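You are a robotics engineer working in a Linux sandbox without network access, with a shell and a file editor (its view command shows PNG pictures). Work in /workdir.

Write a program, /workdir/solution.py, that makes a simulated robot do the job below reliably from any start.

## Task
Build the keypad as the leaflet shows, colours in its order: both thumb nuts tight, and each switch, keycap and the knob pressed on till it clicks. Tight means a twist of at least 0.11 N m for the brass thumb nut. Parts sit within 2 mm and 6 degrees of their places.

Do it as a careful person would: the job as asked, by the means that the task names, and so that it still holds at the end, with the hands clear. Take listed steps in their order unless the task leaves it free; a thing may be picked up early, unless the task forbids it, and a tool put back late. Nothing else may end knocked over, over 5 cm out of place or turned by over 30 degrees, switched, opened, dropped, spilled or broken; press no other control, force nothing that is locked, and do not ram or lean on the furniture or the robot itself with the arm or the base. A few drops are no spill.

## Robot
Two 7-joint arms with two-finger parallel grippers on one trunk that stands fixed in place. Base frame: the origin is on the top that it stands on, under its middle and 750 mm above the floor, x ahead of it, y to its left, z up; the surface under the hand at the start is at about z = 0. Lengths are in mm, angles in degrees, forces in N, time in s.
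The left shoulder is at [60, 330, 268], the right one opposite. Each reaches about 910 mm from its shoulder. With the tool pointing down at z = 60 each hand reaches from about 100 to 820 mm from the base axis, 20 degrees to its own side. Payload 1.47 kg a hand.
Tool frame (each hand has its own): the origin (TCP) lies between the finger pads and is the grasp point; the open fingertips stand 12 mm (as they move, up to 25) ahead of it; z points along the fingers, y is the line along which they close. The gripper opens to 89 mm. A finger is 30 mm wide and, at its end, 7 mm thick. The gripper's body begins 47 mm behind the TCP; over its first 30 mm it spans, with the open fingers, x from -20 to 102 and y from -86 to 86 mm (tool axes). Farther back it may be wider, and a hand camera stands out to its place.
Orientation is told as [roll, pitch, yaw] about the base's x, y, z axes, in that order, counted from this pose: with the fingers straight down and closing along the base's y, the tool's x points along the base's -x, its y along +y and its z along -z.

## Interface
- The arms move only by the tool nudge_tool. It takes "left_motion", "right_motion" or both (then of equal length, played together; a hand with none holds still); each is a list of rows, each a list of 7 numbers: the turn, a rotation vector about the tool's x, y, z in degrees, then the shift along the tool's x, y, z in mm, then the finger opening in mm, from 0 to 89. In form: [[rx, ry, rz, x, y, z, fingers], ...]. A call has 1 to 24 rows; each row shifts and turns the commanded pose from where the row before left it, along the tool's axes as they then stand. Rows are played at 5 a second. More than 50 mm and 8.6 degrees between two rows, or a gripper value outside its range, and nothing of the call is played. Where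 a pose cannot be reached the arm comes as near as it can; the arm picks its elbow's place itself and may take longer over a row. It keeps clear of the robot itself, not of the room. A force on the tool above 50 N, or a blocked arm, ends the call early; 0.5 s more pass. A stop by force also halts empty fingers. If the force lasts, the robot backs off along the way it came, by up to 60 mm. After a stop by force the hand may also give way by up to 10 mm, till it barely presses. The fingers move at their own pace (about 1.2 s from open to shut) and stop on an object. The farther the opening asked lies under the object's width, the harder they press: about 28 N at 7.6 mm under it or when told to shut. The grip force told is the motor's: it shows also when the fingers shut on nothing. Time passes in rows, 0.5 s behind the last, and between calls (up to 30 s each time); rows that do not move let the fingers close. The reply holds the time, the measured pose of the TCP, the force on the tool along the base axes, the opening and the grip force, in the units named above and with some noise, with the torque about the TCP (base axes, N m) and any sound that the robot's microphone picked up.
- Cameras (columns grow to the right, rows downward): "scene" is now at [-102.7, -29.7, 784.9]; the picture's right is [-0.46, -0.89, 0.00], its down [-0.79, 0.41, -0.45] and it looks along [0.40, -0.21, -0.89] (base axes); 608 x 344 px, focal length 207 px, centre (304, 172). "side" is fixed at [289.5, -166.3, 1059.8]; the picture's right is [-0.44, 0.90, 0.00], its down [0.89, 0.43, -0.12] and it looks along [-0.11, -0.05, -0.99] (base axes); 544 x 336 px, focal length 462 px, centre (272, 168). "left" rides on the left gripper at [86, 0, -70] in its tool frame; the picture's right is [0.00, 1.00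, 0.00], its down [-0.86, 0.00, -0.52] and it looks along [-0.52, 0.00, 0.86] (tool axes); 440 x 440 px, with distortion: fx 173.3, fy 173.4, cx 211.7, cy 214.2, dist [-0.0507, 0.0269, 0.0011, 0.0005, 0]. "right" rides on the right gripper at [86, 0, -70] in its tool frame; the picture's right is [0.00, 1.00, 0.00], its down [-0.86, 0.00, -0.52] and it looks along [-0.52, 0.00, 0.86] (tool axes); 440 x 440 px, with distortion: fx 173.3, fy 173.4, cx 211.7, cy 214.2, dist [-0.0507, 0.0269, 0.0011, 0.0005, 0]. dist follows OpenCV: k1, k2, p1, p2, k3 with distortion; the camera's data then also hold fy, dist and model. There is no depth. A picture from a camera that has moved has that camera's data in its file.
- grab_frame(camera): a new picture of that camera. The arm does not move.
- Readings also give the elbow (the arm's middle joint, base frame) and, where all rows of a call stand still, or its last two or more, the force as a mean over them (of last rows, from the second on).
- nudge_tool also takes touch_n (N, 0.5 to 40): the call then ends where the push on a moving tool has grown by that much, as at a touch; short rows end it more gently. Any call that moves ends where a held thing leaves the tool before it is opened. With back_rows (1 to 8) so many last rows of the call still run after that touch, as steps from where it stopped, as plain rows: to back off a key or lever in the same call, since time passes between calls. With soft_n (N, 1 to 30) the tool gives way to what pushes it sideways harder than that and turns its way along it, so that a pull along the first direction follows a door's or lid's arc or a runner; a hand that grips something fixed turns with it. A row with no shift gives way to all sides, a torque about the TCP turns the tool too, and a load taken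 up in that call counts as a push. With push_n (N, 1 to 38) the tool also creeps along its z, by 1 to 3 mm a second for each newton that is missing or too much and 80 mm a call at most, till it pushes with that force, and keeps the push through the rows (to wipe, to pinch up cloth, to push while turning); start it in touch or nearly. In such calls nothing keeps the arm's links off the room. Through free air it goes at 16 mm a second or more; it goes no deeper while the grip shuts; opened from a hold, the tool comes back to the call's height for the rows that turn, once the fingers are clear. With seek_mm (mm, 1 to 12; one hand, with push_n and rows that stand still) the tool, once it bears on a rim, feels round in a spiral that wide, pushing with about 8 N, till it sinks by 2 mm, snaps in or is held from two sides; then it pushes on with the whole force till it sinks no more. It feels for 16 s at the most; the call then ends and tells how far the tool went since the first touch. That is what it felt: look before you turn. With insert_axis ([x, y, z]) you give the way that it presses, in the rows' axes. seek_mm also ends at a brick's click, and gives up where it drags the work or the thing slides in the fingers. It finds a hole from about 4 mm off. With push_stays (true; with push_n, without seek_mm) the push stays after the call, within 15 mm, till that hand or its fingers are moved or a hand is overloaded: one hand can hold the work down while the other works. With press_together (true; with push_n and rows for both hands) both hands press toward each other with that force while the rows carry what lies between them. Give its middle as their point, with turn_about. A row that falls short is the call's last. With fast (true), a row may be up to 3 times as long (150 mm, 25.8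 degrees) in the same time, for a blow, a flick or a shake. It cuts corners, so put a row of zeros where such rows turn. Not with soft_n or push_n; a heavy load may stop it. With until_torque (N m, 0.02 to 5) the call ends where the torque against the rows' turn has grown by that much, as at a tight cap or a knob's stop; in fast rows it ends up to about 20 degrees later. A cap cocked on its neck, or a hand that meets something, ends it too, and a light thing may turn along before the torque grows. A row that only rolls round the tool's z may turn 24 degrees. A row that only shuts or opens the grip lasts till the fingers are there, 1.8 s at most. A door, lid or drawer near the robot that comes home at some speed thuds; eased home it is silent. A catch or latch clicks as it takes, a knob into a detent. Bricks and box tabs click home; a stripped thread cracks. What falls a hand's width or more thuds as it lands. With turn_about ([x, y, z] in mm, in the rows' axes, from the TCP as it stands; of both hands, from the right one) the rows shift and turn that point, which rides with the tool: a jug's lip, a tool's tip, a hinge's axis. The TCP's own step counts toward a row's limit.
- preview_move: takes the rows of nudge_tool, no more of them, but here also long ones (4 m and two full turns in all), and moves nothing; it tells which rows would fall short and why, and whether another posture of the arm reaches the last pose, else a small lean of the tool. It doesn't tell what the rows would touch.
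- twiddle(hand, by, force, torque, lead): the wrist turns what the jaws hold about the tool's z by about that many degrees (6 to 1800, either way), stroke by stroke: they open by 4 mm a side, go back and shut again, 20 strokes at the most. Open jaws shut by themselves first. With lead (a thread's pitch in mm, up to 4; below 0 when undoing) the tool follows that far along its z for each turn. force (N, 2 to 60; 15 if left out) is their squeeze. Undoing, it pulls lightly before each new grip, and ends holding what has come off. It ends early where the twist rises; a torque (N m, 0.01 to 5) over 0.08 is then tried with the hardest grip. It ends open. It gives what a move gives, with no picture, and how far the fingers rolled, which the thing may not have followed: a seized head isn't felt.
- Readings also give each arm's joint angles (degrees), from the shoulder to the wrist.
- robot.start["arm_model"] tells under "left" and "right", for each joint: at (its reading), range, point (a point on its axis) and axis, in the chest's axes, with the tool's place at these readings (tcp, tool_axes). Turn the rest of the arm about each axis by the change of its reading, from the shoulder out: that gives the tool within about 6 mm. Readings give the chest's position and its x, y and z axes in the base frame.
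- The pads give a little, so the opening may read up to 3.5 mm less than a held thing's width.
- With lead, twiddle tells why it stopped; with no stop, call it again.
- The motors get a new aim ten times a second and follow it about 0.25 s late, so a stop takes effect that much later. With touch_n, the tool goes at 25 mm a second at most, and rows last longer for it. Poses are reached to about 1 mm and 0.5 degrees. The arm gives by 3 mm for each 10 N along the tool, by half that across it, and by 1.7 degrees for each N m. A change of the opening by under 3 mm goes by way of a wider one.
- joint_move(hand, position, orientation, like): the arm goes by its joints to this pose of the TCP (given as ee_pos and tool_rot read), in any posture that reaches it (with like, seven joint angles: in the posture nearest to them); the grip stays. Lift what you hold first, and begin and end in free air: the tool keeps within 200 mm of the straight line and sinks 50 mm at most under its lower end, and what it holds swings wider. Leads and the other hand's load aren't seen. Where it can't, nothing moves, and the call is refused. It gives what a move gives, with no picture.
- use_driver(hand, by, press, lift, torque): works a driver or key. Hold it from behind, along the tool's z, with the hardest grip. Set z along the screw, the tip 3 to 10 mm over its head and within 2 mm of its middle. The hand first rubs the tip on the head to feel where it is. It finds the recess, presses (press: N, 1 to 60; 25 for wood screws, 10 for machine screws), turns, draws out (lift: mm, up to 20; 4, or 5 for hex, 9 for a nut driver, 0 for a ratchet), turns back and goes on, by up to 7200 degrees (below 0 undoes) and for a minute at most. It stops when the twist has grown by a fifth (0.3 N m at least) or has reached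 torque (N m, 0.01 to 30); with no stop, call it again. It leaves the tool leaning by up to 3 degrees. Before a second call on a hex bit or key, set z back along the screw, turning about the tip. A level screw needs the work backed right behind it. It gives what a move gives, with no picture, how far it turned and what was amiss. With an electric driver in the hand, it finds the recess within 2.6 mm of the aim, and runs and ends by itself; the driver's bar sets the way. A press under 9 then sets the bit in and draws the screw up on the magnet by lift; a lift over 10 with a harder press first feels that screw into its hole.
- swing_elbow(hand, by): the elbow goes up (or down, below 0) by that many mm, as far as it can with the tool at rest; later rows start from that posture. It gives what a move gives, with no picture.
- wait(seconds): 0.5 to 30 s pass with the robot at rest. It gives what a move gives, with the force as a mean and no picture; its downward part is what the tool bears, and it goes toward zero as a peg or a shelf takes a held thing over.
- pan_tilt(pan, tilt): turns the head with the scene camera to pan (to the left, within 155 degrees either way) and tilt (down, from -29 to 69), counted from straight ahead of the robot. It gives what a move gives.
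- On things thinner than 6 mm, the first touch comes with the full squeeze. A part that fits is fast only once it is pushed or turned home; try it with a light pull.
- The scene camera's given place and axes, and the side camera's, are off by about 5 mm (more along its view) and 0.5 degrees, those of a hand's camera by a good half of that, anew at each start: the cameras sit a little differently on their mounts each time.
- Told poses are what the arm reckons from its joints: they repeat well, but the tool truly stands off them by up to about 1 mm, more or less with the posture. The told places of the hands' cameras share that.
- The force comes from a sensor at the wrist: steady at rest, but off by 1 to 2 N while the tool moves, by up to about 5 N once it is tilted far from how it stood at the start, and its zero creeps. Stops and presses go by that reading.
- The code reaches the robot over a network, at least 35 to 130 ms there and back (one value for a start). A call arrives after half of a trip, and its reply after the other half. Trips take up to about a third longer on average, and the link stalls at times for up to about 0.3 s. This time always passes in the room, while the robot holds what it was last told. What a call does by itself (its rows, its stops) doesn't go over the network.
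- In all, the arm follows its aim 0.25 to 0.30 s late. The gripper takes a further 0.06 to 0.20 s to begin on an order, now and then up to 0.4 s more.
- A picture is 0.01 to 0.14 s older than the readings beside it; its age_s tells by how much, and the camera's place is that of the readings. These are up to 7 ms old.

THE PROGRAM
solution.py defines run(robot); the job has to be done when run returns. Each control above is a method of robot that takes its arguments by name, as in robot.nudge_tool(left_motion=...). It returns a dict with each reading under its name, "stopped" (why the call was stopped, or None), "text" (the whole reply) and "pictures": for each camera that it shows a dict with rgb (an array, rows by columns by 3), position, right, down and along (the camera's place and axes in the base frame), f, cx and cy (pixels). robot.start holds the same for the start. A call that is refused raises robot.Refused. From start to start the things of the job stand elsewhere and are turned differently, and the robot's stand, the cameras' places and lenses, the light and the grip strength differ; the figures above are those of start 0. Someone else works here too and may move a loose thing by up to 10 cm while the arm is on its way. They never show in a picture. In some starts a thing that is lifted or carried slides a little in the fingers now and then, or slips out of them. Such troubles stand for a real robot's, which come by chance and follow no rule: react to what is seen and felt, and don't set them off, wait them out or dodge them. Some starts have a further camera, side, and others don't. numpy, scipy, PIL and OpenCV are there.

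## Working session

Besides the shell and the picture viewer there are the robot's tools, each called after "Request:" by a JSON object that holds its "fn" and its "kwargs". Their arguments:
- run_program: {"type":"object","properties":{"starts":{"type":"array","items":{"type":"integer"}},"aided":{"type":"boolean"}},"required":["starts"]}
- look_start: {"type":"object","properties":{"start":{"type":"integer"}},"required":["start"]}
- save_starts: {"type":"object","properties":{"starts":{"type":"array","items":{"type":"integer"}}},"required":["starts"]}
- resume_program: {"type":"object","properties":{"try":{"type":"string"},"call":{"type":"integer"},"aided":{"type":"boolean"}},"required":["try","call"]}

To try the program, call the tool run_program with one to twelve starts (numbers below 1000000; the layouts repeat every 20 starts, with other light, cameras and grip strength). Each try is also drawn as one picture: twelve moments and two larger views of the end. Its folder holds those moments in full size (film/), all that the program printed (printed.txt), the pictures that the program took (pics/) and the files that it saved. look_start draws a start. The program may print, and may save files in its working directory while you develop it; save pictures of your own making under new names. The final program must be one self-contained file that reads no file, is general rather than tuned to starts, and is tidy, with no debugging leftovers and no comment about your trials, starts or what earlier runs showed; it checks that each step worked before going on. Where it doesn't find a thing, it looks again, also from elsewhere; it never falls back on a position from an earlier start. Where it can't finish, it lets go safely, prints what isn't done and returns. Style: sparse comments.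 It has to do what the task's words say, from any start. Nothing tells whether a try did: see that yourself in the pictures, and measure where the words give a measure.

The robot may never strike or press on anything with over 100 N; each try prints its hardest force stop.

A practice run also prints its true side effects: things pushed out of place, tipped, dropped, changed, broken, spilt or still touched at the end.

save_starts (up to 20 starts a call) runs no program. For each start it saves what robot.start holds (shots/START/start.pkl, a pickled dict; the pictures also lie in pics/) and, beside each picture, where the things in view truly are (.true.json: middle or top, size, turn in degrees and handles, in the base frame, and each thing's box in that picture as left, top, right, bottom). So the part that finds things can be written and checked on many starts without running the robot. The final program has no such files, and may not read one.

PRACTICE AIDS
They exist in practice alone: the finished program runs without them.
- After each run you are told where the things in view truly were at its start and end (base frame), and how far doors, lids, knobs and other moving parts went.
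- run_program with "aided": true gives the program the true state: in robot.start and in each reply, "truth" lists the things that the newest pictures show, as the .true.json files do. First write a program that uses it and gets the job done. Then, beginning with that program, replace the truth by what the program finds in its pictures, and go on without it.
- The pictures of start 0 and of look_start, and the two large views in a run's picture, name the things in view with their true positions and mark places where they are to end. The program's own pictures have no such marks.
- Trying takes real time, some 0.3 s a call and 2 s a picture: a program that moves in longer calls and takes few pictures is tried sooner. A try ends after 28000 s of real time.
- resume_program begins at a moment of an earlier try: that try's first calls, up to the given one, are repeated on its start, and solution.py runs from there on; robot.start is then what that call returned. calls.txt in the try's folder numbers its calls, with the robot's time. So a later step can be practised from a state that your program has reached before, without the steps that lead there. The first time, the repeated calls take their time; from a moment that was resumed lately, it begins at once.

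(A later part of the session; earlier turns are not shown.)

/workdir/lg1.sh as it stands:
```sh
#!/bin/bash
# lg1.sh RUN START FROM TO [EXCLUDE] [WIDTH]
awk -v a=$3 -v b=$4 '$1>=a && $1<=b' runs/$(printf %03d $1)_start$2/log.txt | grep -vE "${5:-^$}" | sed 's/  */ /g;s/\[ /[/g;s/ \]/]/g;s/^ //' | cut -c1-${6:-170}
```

Request:
{"fn": "run_program", "kwargs": {"starts": [40,41,42,44,45,46,47,48,50,51,53,55], "aided": true}}

```text
start 40: the program ran to its end; ended at 593 s after 446 calls; force stops 0; side effects: none; picture: runs/027_start40/film.png
truly, at the start (base frame, mm): circuit board middle [199.0, -160.0, 26.0], turned -90.0 degrees; switch plate middle [199.0, -410.0, 19.0], turned -90.0 degrees; brass thumb nut middle [175.0, 0.0, 12.0], turned -63.0 degrees; brass thumb nut middle [201.0, -565.0, 12.0], turned -90.0 degrees; green key switch middle [309.0, -490.0, 14.0], turned -86.0 degrees; green keycap middle [276.0, -83.0, 12.0], turned 24.0 degrees; red key switch middle [242.0, -92.0, 14.0], turned 170.0 degrees; red keycap middle [248.0, -432.0, 12.0], turned 23.0 degrees; yellow key switch middle [259.0, -490.0, 14.0], turned -81.0 degrees; yellow keycap middle [262.0, 36.0, 12.0], turned 127.0 degrees; blue key switch middle [310.0, -120.0, 14.0], turned 56.0 degrees; blue keycap middle [319.0, -421.0, 12.0], turned 42.0 degrees; white key switch middle [306.0, 12.0, 14.0], turned -25.0 degrees; white keycap middle [309.0, -540.0, 12.0], turned -96.0 degrees; purple key switch middle [259.0, -540.0, 14.0], turned -100.0 degrees; purple keycap middle [217.0, -28.0, 12.0], turned -18.0 degrees
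truly, at the end (base frame, mm): circuit board middle [204.0, -284.0, 31.0], turned -90.0 degrees; switch plate middle [201.0, -410.0, 19.0], turned -88.0 degrees; brass thumb nut middle [175.0, 0.0, 12.0], turned -63.0 degrees; brass thumb nut middle [201.0, -565.0, 12.0], turned -90.0 degrees; green key switch middle [309.0, -490.0, 14.0], turned -86.0 degrees; green keycap middle [276.0, -83.0, 12.0], turned 24.0 degrees; red key switch middle [242.0, -92.0, 14.0], turned 170.0 degrees; red keycap middle [248.0, -432.0, 12.0], turned 23.0 degrees; yellow key switch middle [259.0, -490.0, 14.0], turned -81.0 degrees; yellow keycap middle [262.0, 36.0, 12.0], turned 127.0 degrees; blue key switch middle [310.0, -120.0, 14.0], turned 56.0 degrees; blue keycap middle [319.0, -421.0, 12.0], turned 42.0 degrees; white key switch middle [306.0, 12.0, 14.0], turned -25.0 degrees; white keycap middle [309.0, -540.0, 12.0], turned -96.0 degrees; purple key switch middle [259.0, -540.0, 14.0], turned -100.0 degrees; purple keycap middle [217.0, -28.0, 12.0], turned -18.0 degrees
STUCK board it went wrong too often
clock 593.4

start 41: the program ran to its end; ended at 915 s after 695 calls; force stops 0; side effects: none; picture: runs/027_start41/film.png
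truly, at the start (base frame, mm): circuit board middle [198.0, -146.0, 26.0], turned -90.0 degrees; switch plate middle [199.0, -410.0, 19.0], turned -90.0 degrees; brass thumb nut middle [245.0, -40.0, 12.0], turned -72.0 degrees; brass thumb nut middle [201.0, -565.0, 12.0], turned -90.0 degrees; green key switch middle [279.0, -526.0, 14.0], turned 91.0 degrees; green keycap middle [259.0, -80.0, 12.0], turned -94.0 degrees; red key switch middle [195.0, 35.0, 14.0], turned -44.0 degrees; red keycap middle [259.0, -440.0, 12.0], turned -83.0 degrees; yellow key switch middle [304.0, -472.0, 14.0], turned 100.0 degrees; yellow keycap middle [288.0, 42.0, 12.0], turned -31.0 degrees; blue key switch middle [304.0, -124.0, 14.0], turned -24.0 degrees; blue keycap middle [272.0, -486.0, 12.0], turned -5.0 degrees; white key switch middle [314.0, 5.0, 14.0], turned 45.0 degrees; white keycap middle [309.0, -540.0, 12.0], turned -96.0 degrees; purple key switch middle [235.0, -549.0, 14.0], turned 20.0 degrees; purple keycap middle [304.0, -67.0, 12.0], turned -144.0 degrees
truly, at the end (base frame, mm): circuit board middle [293.0, -284.0, 34.0], turned -90.0 degrees; switch plate middle [293.0, -284.0, 28.0], turned -90.0 degrees; brass thumb nut middle [245.0, -40.0, 12.0], turned -72.0 degrees; brass thumb nut middle [201.0, -565.0, 12.0], turned -90.0 degrees; green key switch middle [279.0, -526.0, 14.0], turned 91.0 degrees; green keycap middle [259.0, -80.0, 12.0], turned -94.0 degrees; red key switch middle [195.0, 35.0, 14.0], turned -44.0 degrees; red keycap middle [259.0, -440.0, 12.0], turned -83.0 degrees; yellow key switch middle [304.0, -472.0, 14.0], turned 100.0 degrees; yellow keycap middle [288.0, 42.0, 12.0], turned -31.0 degrees; blue key switch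 middle [304.0, -124.0, 14.0], turned -24.0 degrees; blue keycap middle [272.0, -486.0, 12.0], turned -5.0 degrees; white key switch middle [314.0, 5.0, 14.0], turned 45.0 degrees; white keycap middle [309.0, -540.0, 12.0], turned -96.0 degrees; purple key switch middle [143.0, -333.0, 7.0], turned 93.0 degrees; purple keycap middle [304.0, -67.0, 12.0], turned -144.0 degrees
cap
clock 915.4

start 42: the program ran to its end; ended at 901 s after 620 calls; force stops 0; side effects: none; picture: runs/027_start42/film.png
truly, at the start (base frame, mm): circuit board middle [168.0, 47.0, 16.0], turned -96.0 degrees; switch plate middle [199.0, -310.0, 19.0], turned -90.0 degrees; brass thumb nut middle [266.0, -31.0, 12.0], turned -115.0 degrees; brass thumb nut middle [250.0, -383.0, 12.0], turned -137.0 degrees; green key switch middle [309.0, -390.0, 14.0], turned -86.0 degrees; green keycap middle [320.0, 138.0, 12.0], turned -23.0 degrees; red key switch middle [309.0, 70.0, 14.0], turned -97.0 degrees; red keycap middle [259.0, -340.0, 12.0], turned -83.0 degrees; yellow key switch middle [259.0, -424.0, 14.0], turned -2.0 degrees; yellow keycap middle [188.0, -176.0, 12.0], turned 19.0 degrees; blue key switch middle [235.0, -105.0, 14.0], turned -140.0 degrees; blue keycap middle [309.0, -340.0, 12.0], turned -87.0 degrees; white key switch middle [110.0, -114.0, 8.0], turned 121.0 degrees; white keycap middle [309.0, -440.0, 12.0], turned -96.0 degrees; purple key switch middle [231.0, -455.0, 14.0], turned 18.0 degrees; purple keycap middle [282.0, 133.0, 12.0], turned 88.0 degrees
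truly, at the end (base frame, mm): circuit board middle [293.0, -185.0, 34.0], turned -90.0 degrees; switch plate middle [293.0, -185.0, 28.0], turned -90.0 degrees; brass thumb nut middle [266.0, -31.0, 12.0], turned -115.0 degrees; brass thumb nut middle [250.0, -383.0, 12.0], turned -137.0 degrees; green key switch middle [309.0, -390.0, 14.0], turned -86.0 degrees; green keycap middle [320.0, 138.0, 12.0], turned -23.0 degrees; red key switch middle [309.0, 70.0, 14.0], turned -97.0 degrees; red keycap middle [259.0, -340.0, 12.0], turned -83.0 degrees; yellow key switch middle [259.0, -424.0, 14.0], turned -2.0 degrees; yellow keycap middle [188.0, -176.0, 12.0], turned 19.0 degrees; blue key switch middle [235.0, -105.0, 14.0], turned -140.0 degrees; blue keycap middle [309.0, -340.0, 12.0], turned -87.0 degrees; white key switch middle [240.0, 20.0, 14.0], turned -90.0 degrees; white keycap middle [309.0, -440.0, 12.0], turned -96.0 degrees; purple key switch middle [231.0, -455.0, 14.0], turned 18.0 degrees; purple keycap middle [282.0, 133.0, 12.0], turned 88.0 degrees
cap
clock 901.2

start 44: the program ran to its end; ended at 901 s after 617 calls; force stops 0; side effects: pad cap purple is still touched; picture: runs/027_start44/film.png
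truly, at the start (base frame, mm): circuit board middle [191.0, -36.0, 22.0], turned 86.0 degrees; switch plate middle [199.0, -410.0, 19.0], turned -90.0 degrees; brass thumb nut middle [157.0, -1.0, 6.0], turned 6.0 degrees; brass thumb nut middle [201.0, -565.0, 12.0], turned -90.0 degrees; green key switch middle [309.0, -490.0, 14.0], turned -86.0 degrees; green keycap middle [307.0, 30.0, 12.0], turned 42.0 degrees; red key switch middle [271.0, -2.0, 14.0], turned 81.0 degrees; red keycap middle [259.0, -440.0, 12.0], turned -83.0 degrees; yellow key switch middle [259.0, -490.0, 14.0], turned -81.0 degrees; yellow keycap middle [287.0, -65.0, 12.0], turned 51.0 degrees; blue key switch middle [266.0, 65.0, 7.0], turned -8.0 degrees; blue keycap middle [298.0, -445.0, 12.0], turned 118.0 degrees; white key switch middle [322.0, -18.0, 14.0], turned -154.0 degrees; white keycap middle [319.0, -560.0, 12.0], turned -142.0 degrees; purple key switch middle [259.0, -540.0, 14.0], turned -100.0 degrees; purple keycap middle [257.0, -127.0, 12.0], turned 137.0 degrees
truly, at the end (base frame, mm): circuit board middle [293.0, -285.0, 34.0], turned -90.0 degrees; switch plate middle [293.0, -285.0, 28.0], turned -90.0 degrees; brass thumb nut middle [201.0, -565.0, 12.0], turned -90.0 degrees; green key switch middle [309.0, -490.0, 14.0], turned -86.0 degrees; green keycap middle [307.0, 30.0, 12.0], turned 42.0 degrees; red key switch middle [271.0, -2.0, 14.0], turned 81.0 degrees; red keycap middle [259.0, -440.0, 12.0], turned -83.0 degrees; yellow key switch middle [259.0, -490.0, 14.0], turned -81.0 degrees; yellow keycap middle [287.0, -65.0, 12.0], turned 51.0 degrees; blue key switch middle [266.0, 65.0, 7.0], turned -8.0 degrees; blue keycap middle [298.0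, -445.0, 12.0], turned 118.0 degrees; white key switch middle [266.0, -128.0, 14.0], turned -161.0 degrees; white keycap middle [319.0, -560.0, 12.0], turned -142.0 degrees; purple key switch middle [259.0, -540.0, 14.0], turned -100.0 degrees; purple keycap middle [298.0, -329.0, 87.0], turned 1.0 degrees; volume knob middle [284.0, -588.0, 14.0], turned -90.0 degrees
STUCK white switch it went wrong too often
cap
clock 900.9

start 45: the program ran to its end; ended at 900 s after 602 calls; force stops 2, the hardest at 50 N; side effects: none; picture: runs/027_start45/film.png
truly, at the start (base frame, mm): circuit board middle [186.0, -149.0, 26.0], turned 104.0 degrees; switch plate middle [199.0, -410.0, 19.0], turned -90.0 degrees; brass thumb nut middle [249.0, 57.0, 8.0], turned -2.0 degrees; brass thumb nut middle [201.0, -565.0, 12.0], turned -90.0 degrees; green key switch middle [309.0, -490.0, 14.0], turned -86.0 degrees; green keycap middle [245.0, -68.0, 12.0], turned 21.0 degrees; red key switch middle [286.0, -27.0, 14.0], turned -43.0 degrees; red keycap middle [259.0, -440.0, 12.0], turned -83.0 degrees; yellow key switch middle [259.0, -490.0, 14.0], turned -81.0 degrees; yellow keycap middle [287.0, 15.0, 12.0], turned -4.0 degrees; blue key switch middle [193.0, -13.0, 14.0], turned -50.0 degrees; blue keycap middle [309.0, -440.0, 12.0], turned -87.0 degrees; white key switch middle [309.0, -130.0, 14.0], turned -84.0 degrees; white keycap middle [309.0, -540.0, 12.0], turned -96.0 degrees; purple key switch middle [259.0, -540.0, 14.0], turned -100.0 degrees; purple keycap middle [236.0, 2.0, 12.0], turned -99.0 degrees
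truly, at the end (base frame, mm): circuit board middle [294.0, -284.0, 34.0], turned -90.0 degrees; switch plate middle [293.0, -284.0, 28.0], turned -90.0 degrees; brass thumb nut middle [249.0, 57.0, 8.0], turned -2.0 degrees; brass thumb nut middle [201.0, -565.0, 12.0], turned -90.0 degrees; green key switch middle [309.0, -490.0, 14.0], turned -86.0 degrees; green keycap middle [277.0, -68.0, 12.0], turned -7.0 degrees; red key switch middle [286.0, -27.0, 14.0], turned -43.0 degrees; red keycap middle [253.0, -440.0, 12.0], turned -82.0 degrees; yellow key switch middle [259.0, -490.0, 14.0], turned -81.0 degrees; yellow keycap middle [287.0, 15.0, 12.0], turned -5.0 degrees; blue key switch middle [193.0, -13.0, 14.0], turned -50.0 degrees; blue keycap middle [309.0, -440.0, 12.0], turned -87.0 degrees; white key switch middle [293.0, -294.0, 34.0], turned 0.0 degrees; white keycap middle [309.0, -540.0, 12.0], turned -96.0 degrees; purple key switch middle [259.0, -540.0, 14.0], turned -100.0 degrees; purple keycap middle [292.0, -294.0, 43.0], turned 180.0 degrees
cap
clock 900.1

start 46: the program ran to its end; ended at 901 s after 579 calls; force stops 0; side effects: pad switch yellow is still touched; picture: runs/027_start46/film.png
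truly, at the start (base frame, mm): circuit board middle [186.0, -232.0, 26.0], turned -91.0 degrees; switch plate middle [199.0, -510.0, 19.0], turned -90.0 degrees; brass thumb nut middle [201.0, -105.0, 12.0], turned -90.0 degrees; brass thumb nut middle [216.0, -665.0, 12.0], turned -120.0 degrees; green key switch middle [309.0, -590.0, 14.0], turned -86.0 degrees; green keycap middle [205.0, -59.0, 12.0], turned 31.0 degrees; red key switch middle [234.0, -118.0, 14.0], turned -153.0 degrees; red keycap middle [259.0, -540.0, 12.0], turned -83.0 degrees; yellow key switch middle [259.0, -590.0, 14.0], turned -81.0 degrees; yellow keycap middle [258.0, -214.0, 12.0], turned -3.0 degrees; blue key switch middle [322.0, -227.0, 14.0], turned 177.0 degrees; blue keycap middle [309.0, -540.0, 12.0], turned -87.0 degrees; white key switch middle [148.0, -112.0, 7.0], turned 122.0 degrees; white keycap middle [305.0, -663.0, 12.0], turned 71.0 degrees; purple key switch middle [259.0, -640.0, 14.0], turned -100.0 degrees; purple keycap middle [252.0, -46.0, 10.0], turned 159.0 degrees
truly, at the end (base frame, mm): circuit board middle [293.0, -385.0, 34.0], turned -90.0 degrees; switch plate middle [293.0, -385.0, 28.0], turned -90.0 degrees; brass thumb nut middle [201.0, -105.0, 12.0], turned -90.0 degrees; brass thumb nut middle [216.0, -665.0, 12.0], turned -120.0 degrees; green key switch middle [309.0, -590.0, 14.0], turned -86.0 degrees; green keycap middle [205.0, -59.0, 12.0], turned 31.0 degrees; red key switch middle [234.0, -118.0, 14.0], turned -153.0 degrees; red keycap middle [259.0, -540.0, 12.0], turned -83.0 degrees; yellow key switch middle [293.0, -339.0, 33.0], turned 180.0 degrees; yellow keycap middle [255.0, -215.0, 12.0], turned -1.0 degrees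; blue key switch middle [324.0, -226.0, 14.0], turned 179.0 degrees; blue keycap middle [309.0, -540.0, 12.0], turned -87.0 degrees; white key switch middle [148.0, -112.0, 7.0], turned 122.0 degrees; white keycap middle [305.0, -663.0, 12.0], turned 71.0 degrees; purple key switch middle [259.0, -640.0, 14.0], turned -100.0 degrees; purple keycap middle [253.0, -46.0, 9.0], turned 164.0 degrees
cap
clock 900.6

start 47: the program ran to its end; ended at 900 s after 612 calls; force stops 0; side effects: none; picture: runs/027_start47/film.png
truly, at the start (base frame, mm): circuit board middle [199.0, -160.0, 26.0], turned -90.0 degrees; switch plate middle [199.0, -410.0, 19.0], turned -90.0 degrees; brass thumb nut middle [313.0, 51.0, 8.0], turned 164.0 degrees; brass thumb nut middle [201.0, -565.0, 12.0], turned -90.0 degrees; green key switch middle [309.0, -522.0, 14.0], turned 131.0 degrees; green keycap middle [194.0, 27.0, 12.0], turned -42.0 degrees; red key switch middle [249.0, 23.0, 14.0], turned 3.0 degrees; red keycap middle [259.0, -440.0, 12.0], turned -83.0 degrees; yellow key switch middle [259.0, -490.0, 14.0], turned -81.0 degrees; yellow keycap middle [309.0, -80.0, 12.0], turned -99.0 degrees; blue key switch middle [304.0, -36.0, 14.0], turned 127.0 degrees; blue keycap middle [309.0, -440.0, 12.0], turned -87.0 degrees; white key switch middle [309.0, -130.0, 14.0], turned -84.0 degrees; white keycap middle [306.0, -555.0, 12.0], turned 2.0 degrees; purple key switch middle [293.0, -480.0, 14.0], turned 27.0 degrees; purple keycap middle [183.0, -18.0, 12.0], turned -142.0 degrees
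truly, at the end (base frame, mm): circuit board middle [294.0, -285.0, 34.0], turned -90.0 degrees; switch plate middle [294.0, -285.0, 28.0], turned -90.0 degrees; brass thumb nut middle [313.0, 51.0, 8.0], turned 165.0 degrees; brass thumb nut middle [201.0, -565.0, 12.0], turned -90.0 degrees; green key switch middle [309.0, -522.0, 14.0], turned 131.0 degrees; green keycap middle [194.0, 27.0, 12.0], turned -42.0 degrees; red key switch middle [249.0, 23.0, 14.0], turned 3.0 degrees; red keycap middle [279.0, -445.0, 12.0], turned -146.0 degrees; yellow key switch middle [259.0, -490.0, 14.0], turned -81.0 degrees; yellow keycap middle [309.0, -80.0, 12.0], turned -99.0 degrees; blue key switch middle [304.0, -36.0, 14.0], turned 127.0 degrees; blue keycap middle [309.0, -440.0, 12.0], turned -87.0 degrees; white key switch middle [309.0, -130.0, 14.0], turned -84.0 degrees; white keycap middle [306.0, -555.0, 12.0], turned 2.0 degrees; purple key switch middle [200.0, -161.0, 14.0], turned 60.0 degrees; purple keycap middle [183.0, -18.0, 12.0], turned -142.0 degrees
cap
clock 900.4

start 48: the program ran to its end; ended at 903 s after 632 calls; force stops 0; side effects: pad switch green is still touched; picture: runs/027_start48/film.png
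truly, at the start (base frame, mm): circuit board middle [194.0, -224.0, 26.0], turned 71.0 degrees; switch plate middle [199.0, -510.0, 19.0], turned -90.0 degrees; brass thumb nut middle [201.0, -665.0, 12.0], turned -90.0 degrees; green key switch middle [231.0, -374.0, 14.0], turned -162.0 degrees; green keycap middle [309.0, -73.0, 12.0], turned 86.0 degrees; red key switch middle [313.0, -120.0, 14.0], turned 36.0 degrees; red keycap middle [253.0, -527.0, 12.0], turned 126.0 degrees; yellow key switch middle [276.0, -582.0, 14.0], turned -175.0 degrees; yellow keycap middle [309.0, -180.0, 12.0], turned -99.0 degrees; blue key switch middle [301.0, -218.0, 14.0], turned -124.0 degrees; blue keycap middle [309.0, -540.0, 12.0], turned -87.0 degrees; white key switch middle [266.0, -84.0, 14.0], turned 138.0 degrees; white keycap middle [309.0, -640.0, 12.0], turned -96.0 degrees; purple key switch middle [259.0, -640.0, 14.0], turned -100.0 degrees; purple keycap middle [175.0, -118.0, 12.0], turned -70.0 degrees; volume knob middle [258.0, -697.0, 14.0], turned -98.0 degrees
truly, at the end (base frame, mm): circuit board middle [293.0, -384.0, 34.0], turned -90.0 degrees; switch plate middle [293.0, -384.0, 28.0], turned -90.0 degrees; brass thumb nut middle [157.0, -219.0, 6.0], turned -86.0 degrees; brass thumb nut middle [201.0, -665.0, 12.0], turned -90.0 degrees; green key switch middle [293.0, -375.0, 33.0], turned -90.0 degrees; green keycap middle [309.0, -73.0, 12.0], turned 86.0 degrees; red key switch middle [313.0, -120.0, 14.0], turned 36.0 degrees; red keycap middle [257.0, -527.0, 12.0], turned 124.0 degrees; yellow key switch middle [276.0, -582.0, 14.0], turned -175.0 degrees; yellow keycap middle [274.0, -140.0, 12.0], turned -99.0 degrees;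 blue key switch middle [301.0, -218.0, 14.0], turned -124.0 degrees; blue keycap middle [309.0, -540.0, 12.0], turned -87.0 degrees; white key switch middle [266.0, -84.0, 14.0], turned 138.0 degrees; white keycap middle [309.0, -640.0, 12.0], turned -96.0 degrees; purple key switch middle [259.0, -640.0, 14.0], turned -100.0 degrees; volume knob middle [258.0, -697.0, 14.0], turned -98.0 degrees
cap
clock 903.0

start 50: the program ran to its end; ended at 900 s after 628 calls; force stops 0; side effects: none; picture: runs/027_start50/film.png
truly, at the start (base frame, mm): circuit board middle [165.0, -2.0, 16.0], turned -109.0 degrees; switch plate middle [199.0, -410.0, 19.0], turned -90.0 degrees; brass thumb nut middle [201.0, -5.0, 12.0], turned -90.0 degrees; brass thumb nut middle [217.0, -538.0, 12.0], turned -9.0 degrees; green key switch middle [309.0, -490.0, 14.0], turned -86.0 degrees; green keycap middle [213.0, -140.0, 12.0], turned -55.0 degrees; red key switch middle [280.0, 28.0, 14.0], turned -128.0 degrees; red keycap middle [259.0, -440.0, 12.0], turned -83.0 degrees; yellow key switch middle [259.0, -490.0, 14.0], turned -81.0 degrees; yellow keycap middle [255.0, -145.0, 12.0], turned 76.0 degrees; blue key switch middle [208.0, -223.0, 14.0], turned -64.0 degrees; blue keycap middle [309.0, -440.0, 12.0], turned -87.0 degrees; white key switch middle [297.0, -129.0, 14.0], turned -17.0 degrees; white keycap middle [309.0, -540.0, 12.0], turned -96.0 degrees; purple key switch middle [246.0, -569.0, 14.0], turned 0.0 degrees; purple keycap middle [248.0, -69.0, 12.0], turned -169.0 degrees
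truly, at the end (base frame, mm): circuit board middle [294.0, -284.0, 34.0], turned -90.0 degrees; switch plate middle [294.0, -284.0, 28.0], turned -90.0 degrees; brass thumb nut middle [201.0, -5.0, 12.0], turned -90.0 degrees; brass thumb nut middle [217.0, -538.0, 12.0], turned -9.0 degrees; green key switch middle [294.0, -294.0, 34.0], turned -90.0 degrees; green keycap middle [213.0, -140.0, 12.0], turned -55.0 degrees; red key switch middle [280.0, 28.0, 14.0], turned -128.0 degrees; red keycap middle [271.0, -441.0, 12.0], turned -90.0 degrees; yellow key switch middle [259.0, -490.0, 14.0], turned -81.0 degrees; yellow keycap middle [255.0, -145.0, 12.0], turned 76.0 degrees; blue key switch middle [208.0, -223.0, 14.0], turned -64.0 degrees; blue keycap middle [309.0, -440.0, 12.0], turned -87.0 degrees; white key switch middle [297.0, -129.0, 14.0], turned -17.0 degrees; white keycap middle [309.0, -540.0, 12.0], turned -96.0 degrees; purple key switch middle [246.0, -569.0, 14.0], turned 0.0 degrees; purple keycap middle [248.0, -69.0, 12.0], turned -169.0 degrees
cap
clock 900.4

start 51: the program ran to its end; ended at 337 s after 211 calls; force stops 0; side effects: none; picture: runs/027_start51/film.png
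truly, at the start (base frame, mm): circuit board middle [158.0, -170.0, 15.0], turned -92.0 degrees; switch plate middle [199.0, -410.0, 19.0], turned -90.0 degrees; brass thumb nut middle [320.0, -88.0, 12.0], turned 48.0 degrees; brass thumb nut middle [201.0, -565.0, 12.0], turned -90.0 degrees; green key switch middle [309.0, -490.0, 14.0], turned -86.0 degrees; green keycap middle [257.0, 37.0, 12.0], turned 22.0 degrees; red key switch middle [210.0, -224.0, 14.0], turned 10.0 degrees; red keycap middle [259.0, -440.0, 12.0], turned -83.0 degrees; yellow key switch middle [259.0, -490.0, 14.0], turned -81.0 degrees; yellow keycap middle [161.0, 33.0, 10.0], turned -142.0 degrees; blue key switch middle [325.0, 40.0, 14.0], turned -21.0 degrees; blue keycap middle [309.0, -440.0, 12.0], turned -87.0 degrees; white key switch middle [236.0, -172.0, 14.0], turned 156.0 degrees; white keycap middle [321.0, -564.0, 12.0], turned -66.0 degrees; purple key switch middle [278.0, -556.0, 14.0], turned -80.0 degrees; purple keycap middle [240.0, -112.0, 12.0], turned 13.0 degrees
truly, at the end (base frame, mm): circuit board middle [250.0, -263.0, 25.0], turned -90.0 degrees; switch plate middle [199.0, -410.0, 19.0], turned -90.0 degrees; brass thumb nut middle [320.0, -88.0, 12.0], turned 48.0 degrees; brass thumb nut middle [201.0, -565.0, 12.0], turned -90.0 degrees; green key switch middle [309.0, -490.0, 14.0], turned -86.0 degrees; green keycap middle [257.0, 37.0, 12.0], turned 22.0 degrees; red key switch middle [210.0, -224.0, 14.0], turned 10.0 degrees; red keycap middle [259.0, -440.0, 12.0], turned -83.0 degrees; yellow key switch middle [259.0, -490.0, 14.0], turned -81.0 degrees; yellow keycap middle [161.0, 33.0, 10.0], turned -142.0 degrees; blue key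 switch middle [325.0, 40.0, 14.0], turned -21.0 degrees; blue keycap middle [309.0, -440.0, 12.0], turned -87.0 degrees; white key switch middle [226.0, -173.0, 14.0], turned 168.0 degrees; white keycap middle [321.0, -564.0, 12.0], turned -66.0 degrees; purple key switch middle [278.0, -556.0, 14.0], turned -80.0 degrees; purple keycap middle [240.0, -112.0, 12.0], turned 13.0 degrees
STUCK board it went wrong too often
clock 336.8

start 53: the program ran to its end; ended at 900 s after 644 calls; force stops 0; side effects: none; picture: runs/027_start53/film.png
truly, at the start (base frame, mm): circuit board middle [199.0, -60.0, 26.0], turned -90.0 degrees; switch plate middle [199.0, -310.0, 19.0], turned -90.0 degrees; brass thumb nut middle [308.0, 52.0, 12.0], turned -59.0 degrees; brass thumb nut middle [196.0, -440.0, 12.0], turned 71.0 degrees; green key switch middle [309.0, -390.0, 14.0], turned -86.0 degrees; green keycap middle [167.0, 95.0, 12.0], turned -43.0 degrees; red key switch middle [168.0, 133.0, 14.0], turned -55.0 degrees; red keycap middle [255.0, -353.0, 12.0], turned -3.0 degrees; yellow key switch middle [259.0, -390.0, 14.0], turned -81.0 degrees; yellow keycap middle [289.0, 8.0, 12.0], turned -42.0 degrees; blue key switch middle [259.0, -30.0, 14.0], turned -93.0 degrees; blue keycap middle [309.0, -340.0, 12.0], turned -87.0 degrees; white key switch middle [212.0, 76.0, 14.0], turned -141.0 degrees; white keycap middle [309.0, -440.0, 12.0], turned -96.0 degrees; purple key switch middle [259.0, -440.0, 14.0], turned -100.0 degrees; purple keycap middle [256.0, 135.0, 12.0], turned -95.0 degrees
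truly, at the end (base frame, mm): circuit board middle [293.0, -185.0, 34.0], turned -90.0 degrees; switch plate middle [293.0, -185.0, 28.0], turned -90.0 degrees; brass thumb nut middle [308.0, 52.0, 12.0], turned -59.0 degrees; brass thumb nut middle [196.0, -440.0, 12.0], turned 71.0 degrees; green key switch middle [309.0, -390.0, 14.0], turned -86.0 degrees; green keycap middle [167.0, 95.0, 12.0], turned -43.0 degrees; red key switch middle [168.0, 133.0, 14.0], turned -55.0 degrees; red keycap middle [255.0, -353.0, 12.0], turned -3.0 degrees; yellow key switch middle [259.0, -390.0, 14.0], turned -81.0 degrees; yellow keycap middle [289.0, 8.0, 12.0], turned -42.0 degrees; blue key switch middle [259.0, -30.0, 14.0], turned -93.0 degrees; blue keycap middle [309.0, -340.0, 12.0], turned -87.0 degrees; white key switch middle [293.0, -138.0, 34.0], turned 90.0 degrees; white keycap middle [309.0, -440.0, 12.0], turned -96.0 degrees; purple key switch middle [259.0, -440.0, 14.0], turned -100.0 degrees; purple keycap middle [256.0, 135.0, 12.0], turned -95.0 degrees
cap
clock 900.1

start 55: the program ran to its end; ended at 902 s after 633 calls; force stops 0; side effects: pad switch blue is still touched; picture: runs/027_start55/film.png
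truly, at the start (base frame, mm): circuit board middle [317.0, 122.0, 23.0], turned -175.0 degrees; switch plate middle [199.0, -310.0, 19.0], turned -90.0 degrees; brass thumb nut middle [247.0, 86.0, 12.0], turned -90.0 degrees; brass thumb nut middle [207.0, -440.0, 12.0], turned -60.0 degrees; green key switch middle [309.0, -390.0, 14.0], turned -86.0 degrees; green keycap middle [159.0, -20.0, 9.0], turned 3.0 degrees; red key switch middle [145.0, 143.0, 7.0], turned 60.0 degrees; red keycap middle [259.0, -340.0, 12.0], turned -83.0 degrees; yellow key switch middle [259.0, -390.0, 14.0], turned -81.0 degrees; yellow keycap middle [263.0, 155.0, 9.0], turned -11.0 degrees; blue key switch middle [307.0, 37.0, 14.0], turned -109.0 degrees; blue keycap middle [324.0, -354.0, 12.0], turned -173.0 degrees; white key switch middle [187.0, -176.0, 14.0], turned 89.0 degrees; white keycap middle [309.0, -440.0, 12.0], turned -96.0 degrees; purple key switch middle [259.0, -440.0, 14.0], turned -100.0 degrees; purple keycap middle [254.0, -18.0, 12.0], turned 44.0 degrees
truly, at the end (base frame, mm): circuit board middle [293.0, -185.0, 34.0], turned -90.0 degrees; switch plate middle [293.0, -185.0, 28.0], turned -90.0 degrees; brass thumb nut middle [248.0, 86.0, 12.0], turned -90.0 degrees; brass thumb nut middle [207.0, -440.0, 12.0], turned -60.0 degrees; green key switch middle [309.0, -390.0, 14.0], turned -86.0 degrees; green keycap middle [158.0, -20.0, 9.0], turned 0.0 degrees; red key switch middle [145.0, 143.0, 7.0], turned 60.0 degrees; red keycap middle [259.0, -340.0, 12.0], turned -83.0 degrees; yellow key switch middle [260.0, -390.0, 14.0], turned -81.0 degrees; yellow keycap middle [263.0, 155.0, 9.0], turned -7.0 degrees; blue key switch middle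 [293.0, -157.0, 33.0], turned 90.0 degrees; blue keycap middle [324.0, -354.0, 12.0], turned -173.0 degrees; white key switch middle [168.0, -175.0, 14.0], turned -12.0 degrees; white keycap middle [309.0, -440.0, 12.0], turned -96.0 degrees; purple key switch middle [259.0, -440.0, 14.0], turned -100.0 degrees; purple keycap middle [254.0, -18.0, 12.0], turned 44.0 degrees
cap
clock 901.9
```

```bash
cd /workdir; cp -r src src_027; cat > tr.sh <<'EOF'
#!/bin/bash
# tr.sh RUN : compact story of steps, test drops and troubles
for d in $(ls -d runs/$(printf %03d $1)_* | sort -V); do echo -n "${d##*start}: "; grep -E "^ *[0-9]+ #[0-9]+ (==|TEST|TROUBLE|STUCK)" $d/log.txt | sed -E 's/^ *([0-9]+) #[0-9]+ /\1 /; s/TROUBLE [^:]*: //; s/TEST DROP ([0-9.]+).*/T\1/; s/it slipped in the fingers/slip/; s/it has slid in the fingers/slid/; s/it lay badly.*/shelf/; s/the fingers //; s/== (the )?/=/; s/it would not/wn/' | awk '{t=$1; $1=""; if($0==p){n++}else{if(n>1)printf "x%d",n; printf ";%s%s", (NR>1?" ":"") t, $0; n=1; p=$0}} END{if(n>1)printf "x%d",n; print ""}' | cut -c1-${2:-700}; done
EOF
chmod +x tr.sh; ./tr.sh 27
```

```text
40: ;8 =case; 28 =board; 67 T0.9; 71 slip; 100 shelf; 185 no free way for the armx2; 321 shelfx2; 393 slip; 429 shelfx5; 584 STUCK board it went wrong too often
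41: ;8 =case; 28 =board; 67 T0.8; 71 slip; 100 shelf; 189 =plate; 222 T1.0; 226 slip; 252 =purple switch; 312 T0.8; 316 slip; 476 no free way for the armx7
42: ;7 =case; 31 =board; 55 T0.35; 58 slip; 107 =plate; 146 T1.0; 150 slip; 175 =white switch; 420 did not get it; 473 T0.6; 476 slip; 600 it did not clickx3
44: ;8 =case; 27 =board; 62 T0.35; 66 slip; 112 did not get it; 152 =plate; 185 T1.0; 189 slip; 216 =white switch; 284 T0.6; 288 slip; 300 did not get down to it; 311 did not get it; 320 did not get down to it; 333 did not get itx5; 496 slip; 701 it did not clickx2; 846 STUCK white switch it went wrong too often; 846 =purple keycap; 884 T1.0; 887 slip
45: ;9 =case; 30 =board; 61 T0.6; 64 slip; 108 did not get it; 160 =plate; 192 T0.35; 196 slip; 254 =white switch; 322 T0.8; 325 slip; 331 the arm cannot get there; 600 =purple keycap; 619 T0.8; 623 slip; 757 it did not click
46: ;8 =case; 28 =board; 112 T0.35; 115 slip; 140 it has moved; 237 =plate; 268 T0.8; 272 slip; 312 did not get it; 364 shelf; 426 =yellow switch; 492 T1.0; 496 slip; 693 it did not clickx2
47: ;7 =case; 26 =board; 62 T0.35; 66 slip; 119 =plate; 152 T0.8; 157 slip; 196 shelf; 259 =purple switch; 319 T1.0; 322 slip; 401 it has movedx2; 507 slip; 717 it did not click; 752 slip; 882 it did not click
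48: ;8 =case; 28 =board; 70 T0.9; 74 slip; 103 shelf; 159 =plate; 188 T0.35; 192 slip; 250 =green switch; 315 T0.9; 320 slip; 562 it did not click; 656 slip; 812 it did not click
50: ;7 =case; 26 =board; 57 T0.35; 60 slip; 111 did not get it; 159 =plate; 190 T0.35; 194 slip; 232 did not get it; 278 did not get down to it; 321 =green switch; 382 T1.0; 386 slipx2; 664 it did not clickx2
51: ;8 =case; 28 =board; 64 did not get it; 99 T0.8; 103 slip; 134 did not get down to itx10; 334 STUCK board it went wrong too often
53: ;7 =case; 30 =board; 54 T0.35; 57 slip; 125 =plate; 158 T1.0; 162 slip; 196 shelf; 254 =white switch; 332 T0.6; 336 slip; 567 it did not clickx3
55: ;7 =case; 35 =board; 65 slip; 139 =plate; 184 T0.35; 187 slip; 243 =blue switch; 305 T0.8; 309 slipx2; 617 it did not click; 754 slipx2
```

```bash
cd /workdir && ./lg1.sh 27 53 336 480 'glide|fold|REFUSED|confirm|search' 150 | cut -c1-150 | head -32; ./lg1.sh 27 40 100 330 'glide|fold|REFUSED|confirm|search|refit' 140 | head -24
```

```text
336 #244 TROUBLE white switch: it slipped in the fingers
336 #244 recover 0.0 [279.9 -75.5 94.3]
338 #247 stray None [234.0, -48.0, 13.0]
358 #264 inspect 13.92 white switch 3 None [280.07 -69.53 11.]
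386 #271 inspect 0.71 white keycap 1 white keycap [308.09 -439.9 12.] tilt 0 m 0.85 e 0.61 err [-0.91 0.1 0.] 0.8 0
406 #286 inspect 13.95 white switch 3 white switch [234.5 -48.48 13.] tilt 99 m 0.76 e 0.31 err [0.5 -0.48 -0.] -5.0 105
406 #286 plan 0.04 [0. -0. 24.09] open 22.0 direct False flip True yaw -248.65
427 #293 took 15.7
427 #293 set down
437 #296 * nudge_tool {'touch_n': 3} [210.7, -79.0, 37.7] [0.3, 0.3, 0.3] stopped in row 4 : touch
437 #296 release [210.7 -79. 37.7] [0.3 0.3 0.3] [200.01 -60.32 25.72] 17.81
444 #302 inspect 0.41 white switch 1 white switch [203.61 -66.5 13.6] tilt 0 m 0.91 e 0.55 err [0.61 -0.5 -0.4] 0.1 0
444 #302 plan 0.12 [-6. 0. 24.95] open 26.0 direct True flip True yaw -149.85
457 #309 took 13.6
462 #314 slide -0.5 0.11
462 #314 keypad [292.99 -185.51 30.6] -90.28 0.91 True
464 #315 hold err [-0.24 0.21 -0.48] 1
467 #316 push 6 12 [293.4 -145.1 57.6] [-0.9 -0.4 6.9] 25.12
468 #317 push 1 3 [293.4 -145.1 57.9] [0.3 0.2 0.8] 25.42
468 #317 release [293.4 -145.1 57.9] [0.3 0.2 0.8] [293.42 -138.64 33.02] 0.2
474 #322 push 4 5 [293.7 -145.1 65.] [0.1 -0.3 3.6] None
476 #323 push 12 6 [293.7 -145.2 64.7] [-0.7 0.3 12.2] None
478 #324 push 1 4 [293.6 -146. 65.4] [0.3 0.1 0.9] None
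100 #67 took 6.0
100 #67 TROUBLE board: it lay badly and is first put in front of the case
100 #67 recover 6.0 [308.4 -323.2 109.1]
101 #68 set down
106 #70 * nudge_tool {'touch_n': 7} [211.1, -343.1, 55.6] [-0.2, 0.0, 0.7] stopped in row 9 : touch
107 #71 * nudge_tool {'touch_n': 3} [211.2, -343.1, 55.5] [-0.2, -0.3, 0.8] stopped in row 2 : touch
107 #71 release [211.2 -343.1 55.5] [-0.2 -0.3 0.8] [202.52 -284.13 23.47] 0.21
126 #87 measure 0.63 [203.2 -284.31 22.67] -89.75 2.42 [0.9 0.5 0.89 0.51] ([204.0, -284.0, 31.0], -90.0, 3)
126 #87 plan 0.07 [0.01 -58.9 26.22] open 26 direct True flip True yaw -179.75
142 #98 * nudge_tool {} [163.7, -343.8, 109.2] [0.2, 0.2, 0.2] stopped in row 2 : the arm was blocked (arm near the robot's body)
164 #114 sight [292.11 -284.81 22.81] -89.92 0.7 True
172 #121 took 11.6
185 #129 TROUBLE board: no free way for the arm
185 #129 recover 11.6 [287.9 -344.3 179.9]
186 #130 set down
192 #133 release [203.1 -342. 50.9] [0.1 0.1 0.7] [203.47 -284.39 22.14] 3.0
214 #149 measure 0.61 [203.97 -284.1 22.58] -89.94 2.77 [0.85 0.5 0.85 0.5] ([204.0, -284.0, 31.0], -90.0, 3)
214 #149 plan 0.08 [0.01 -58.9 26.22] open 26 direct True flip True yaw -179.94
253 #175 sight [292.36 -284.46 23.09] -90.07 0.6 True
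261 #182 took 11.6
274 #190 TROUBLE board: no free way for the arm
274 #190 recover 11.6 [290.4 -342.3 179.9]
275 #191 set down
281 #194 release [204.3 -341.3 51.4] [0. 0. 0.2] [204.54 -283.73 22.7] 2.93
```

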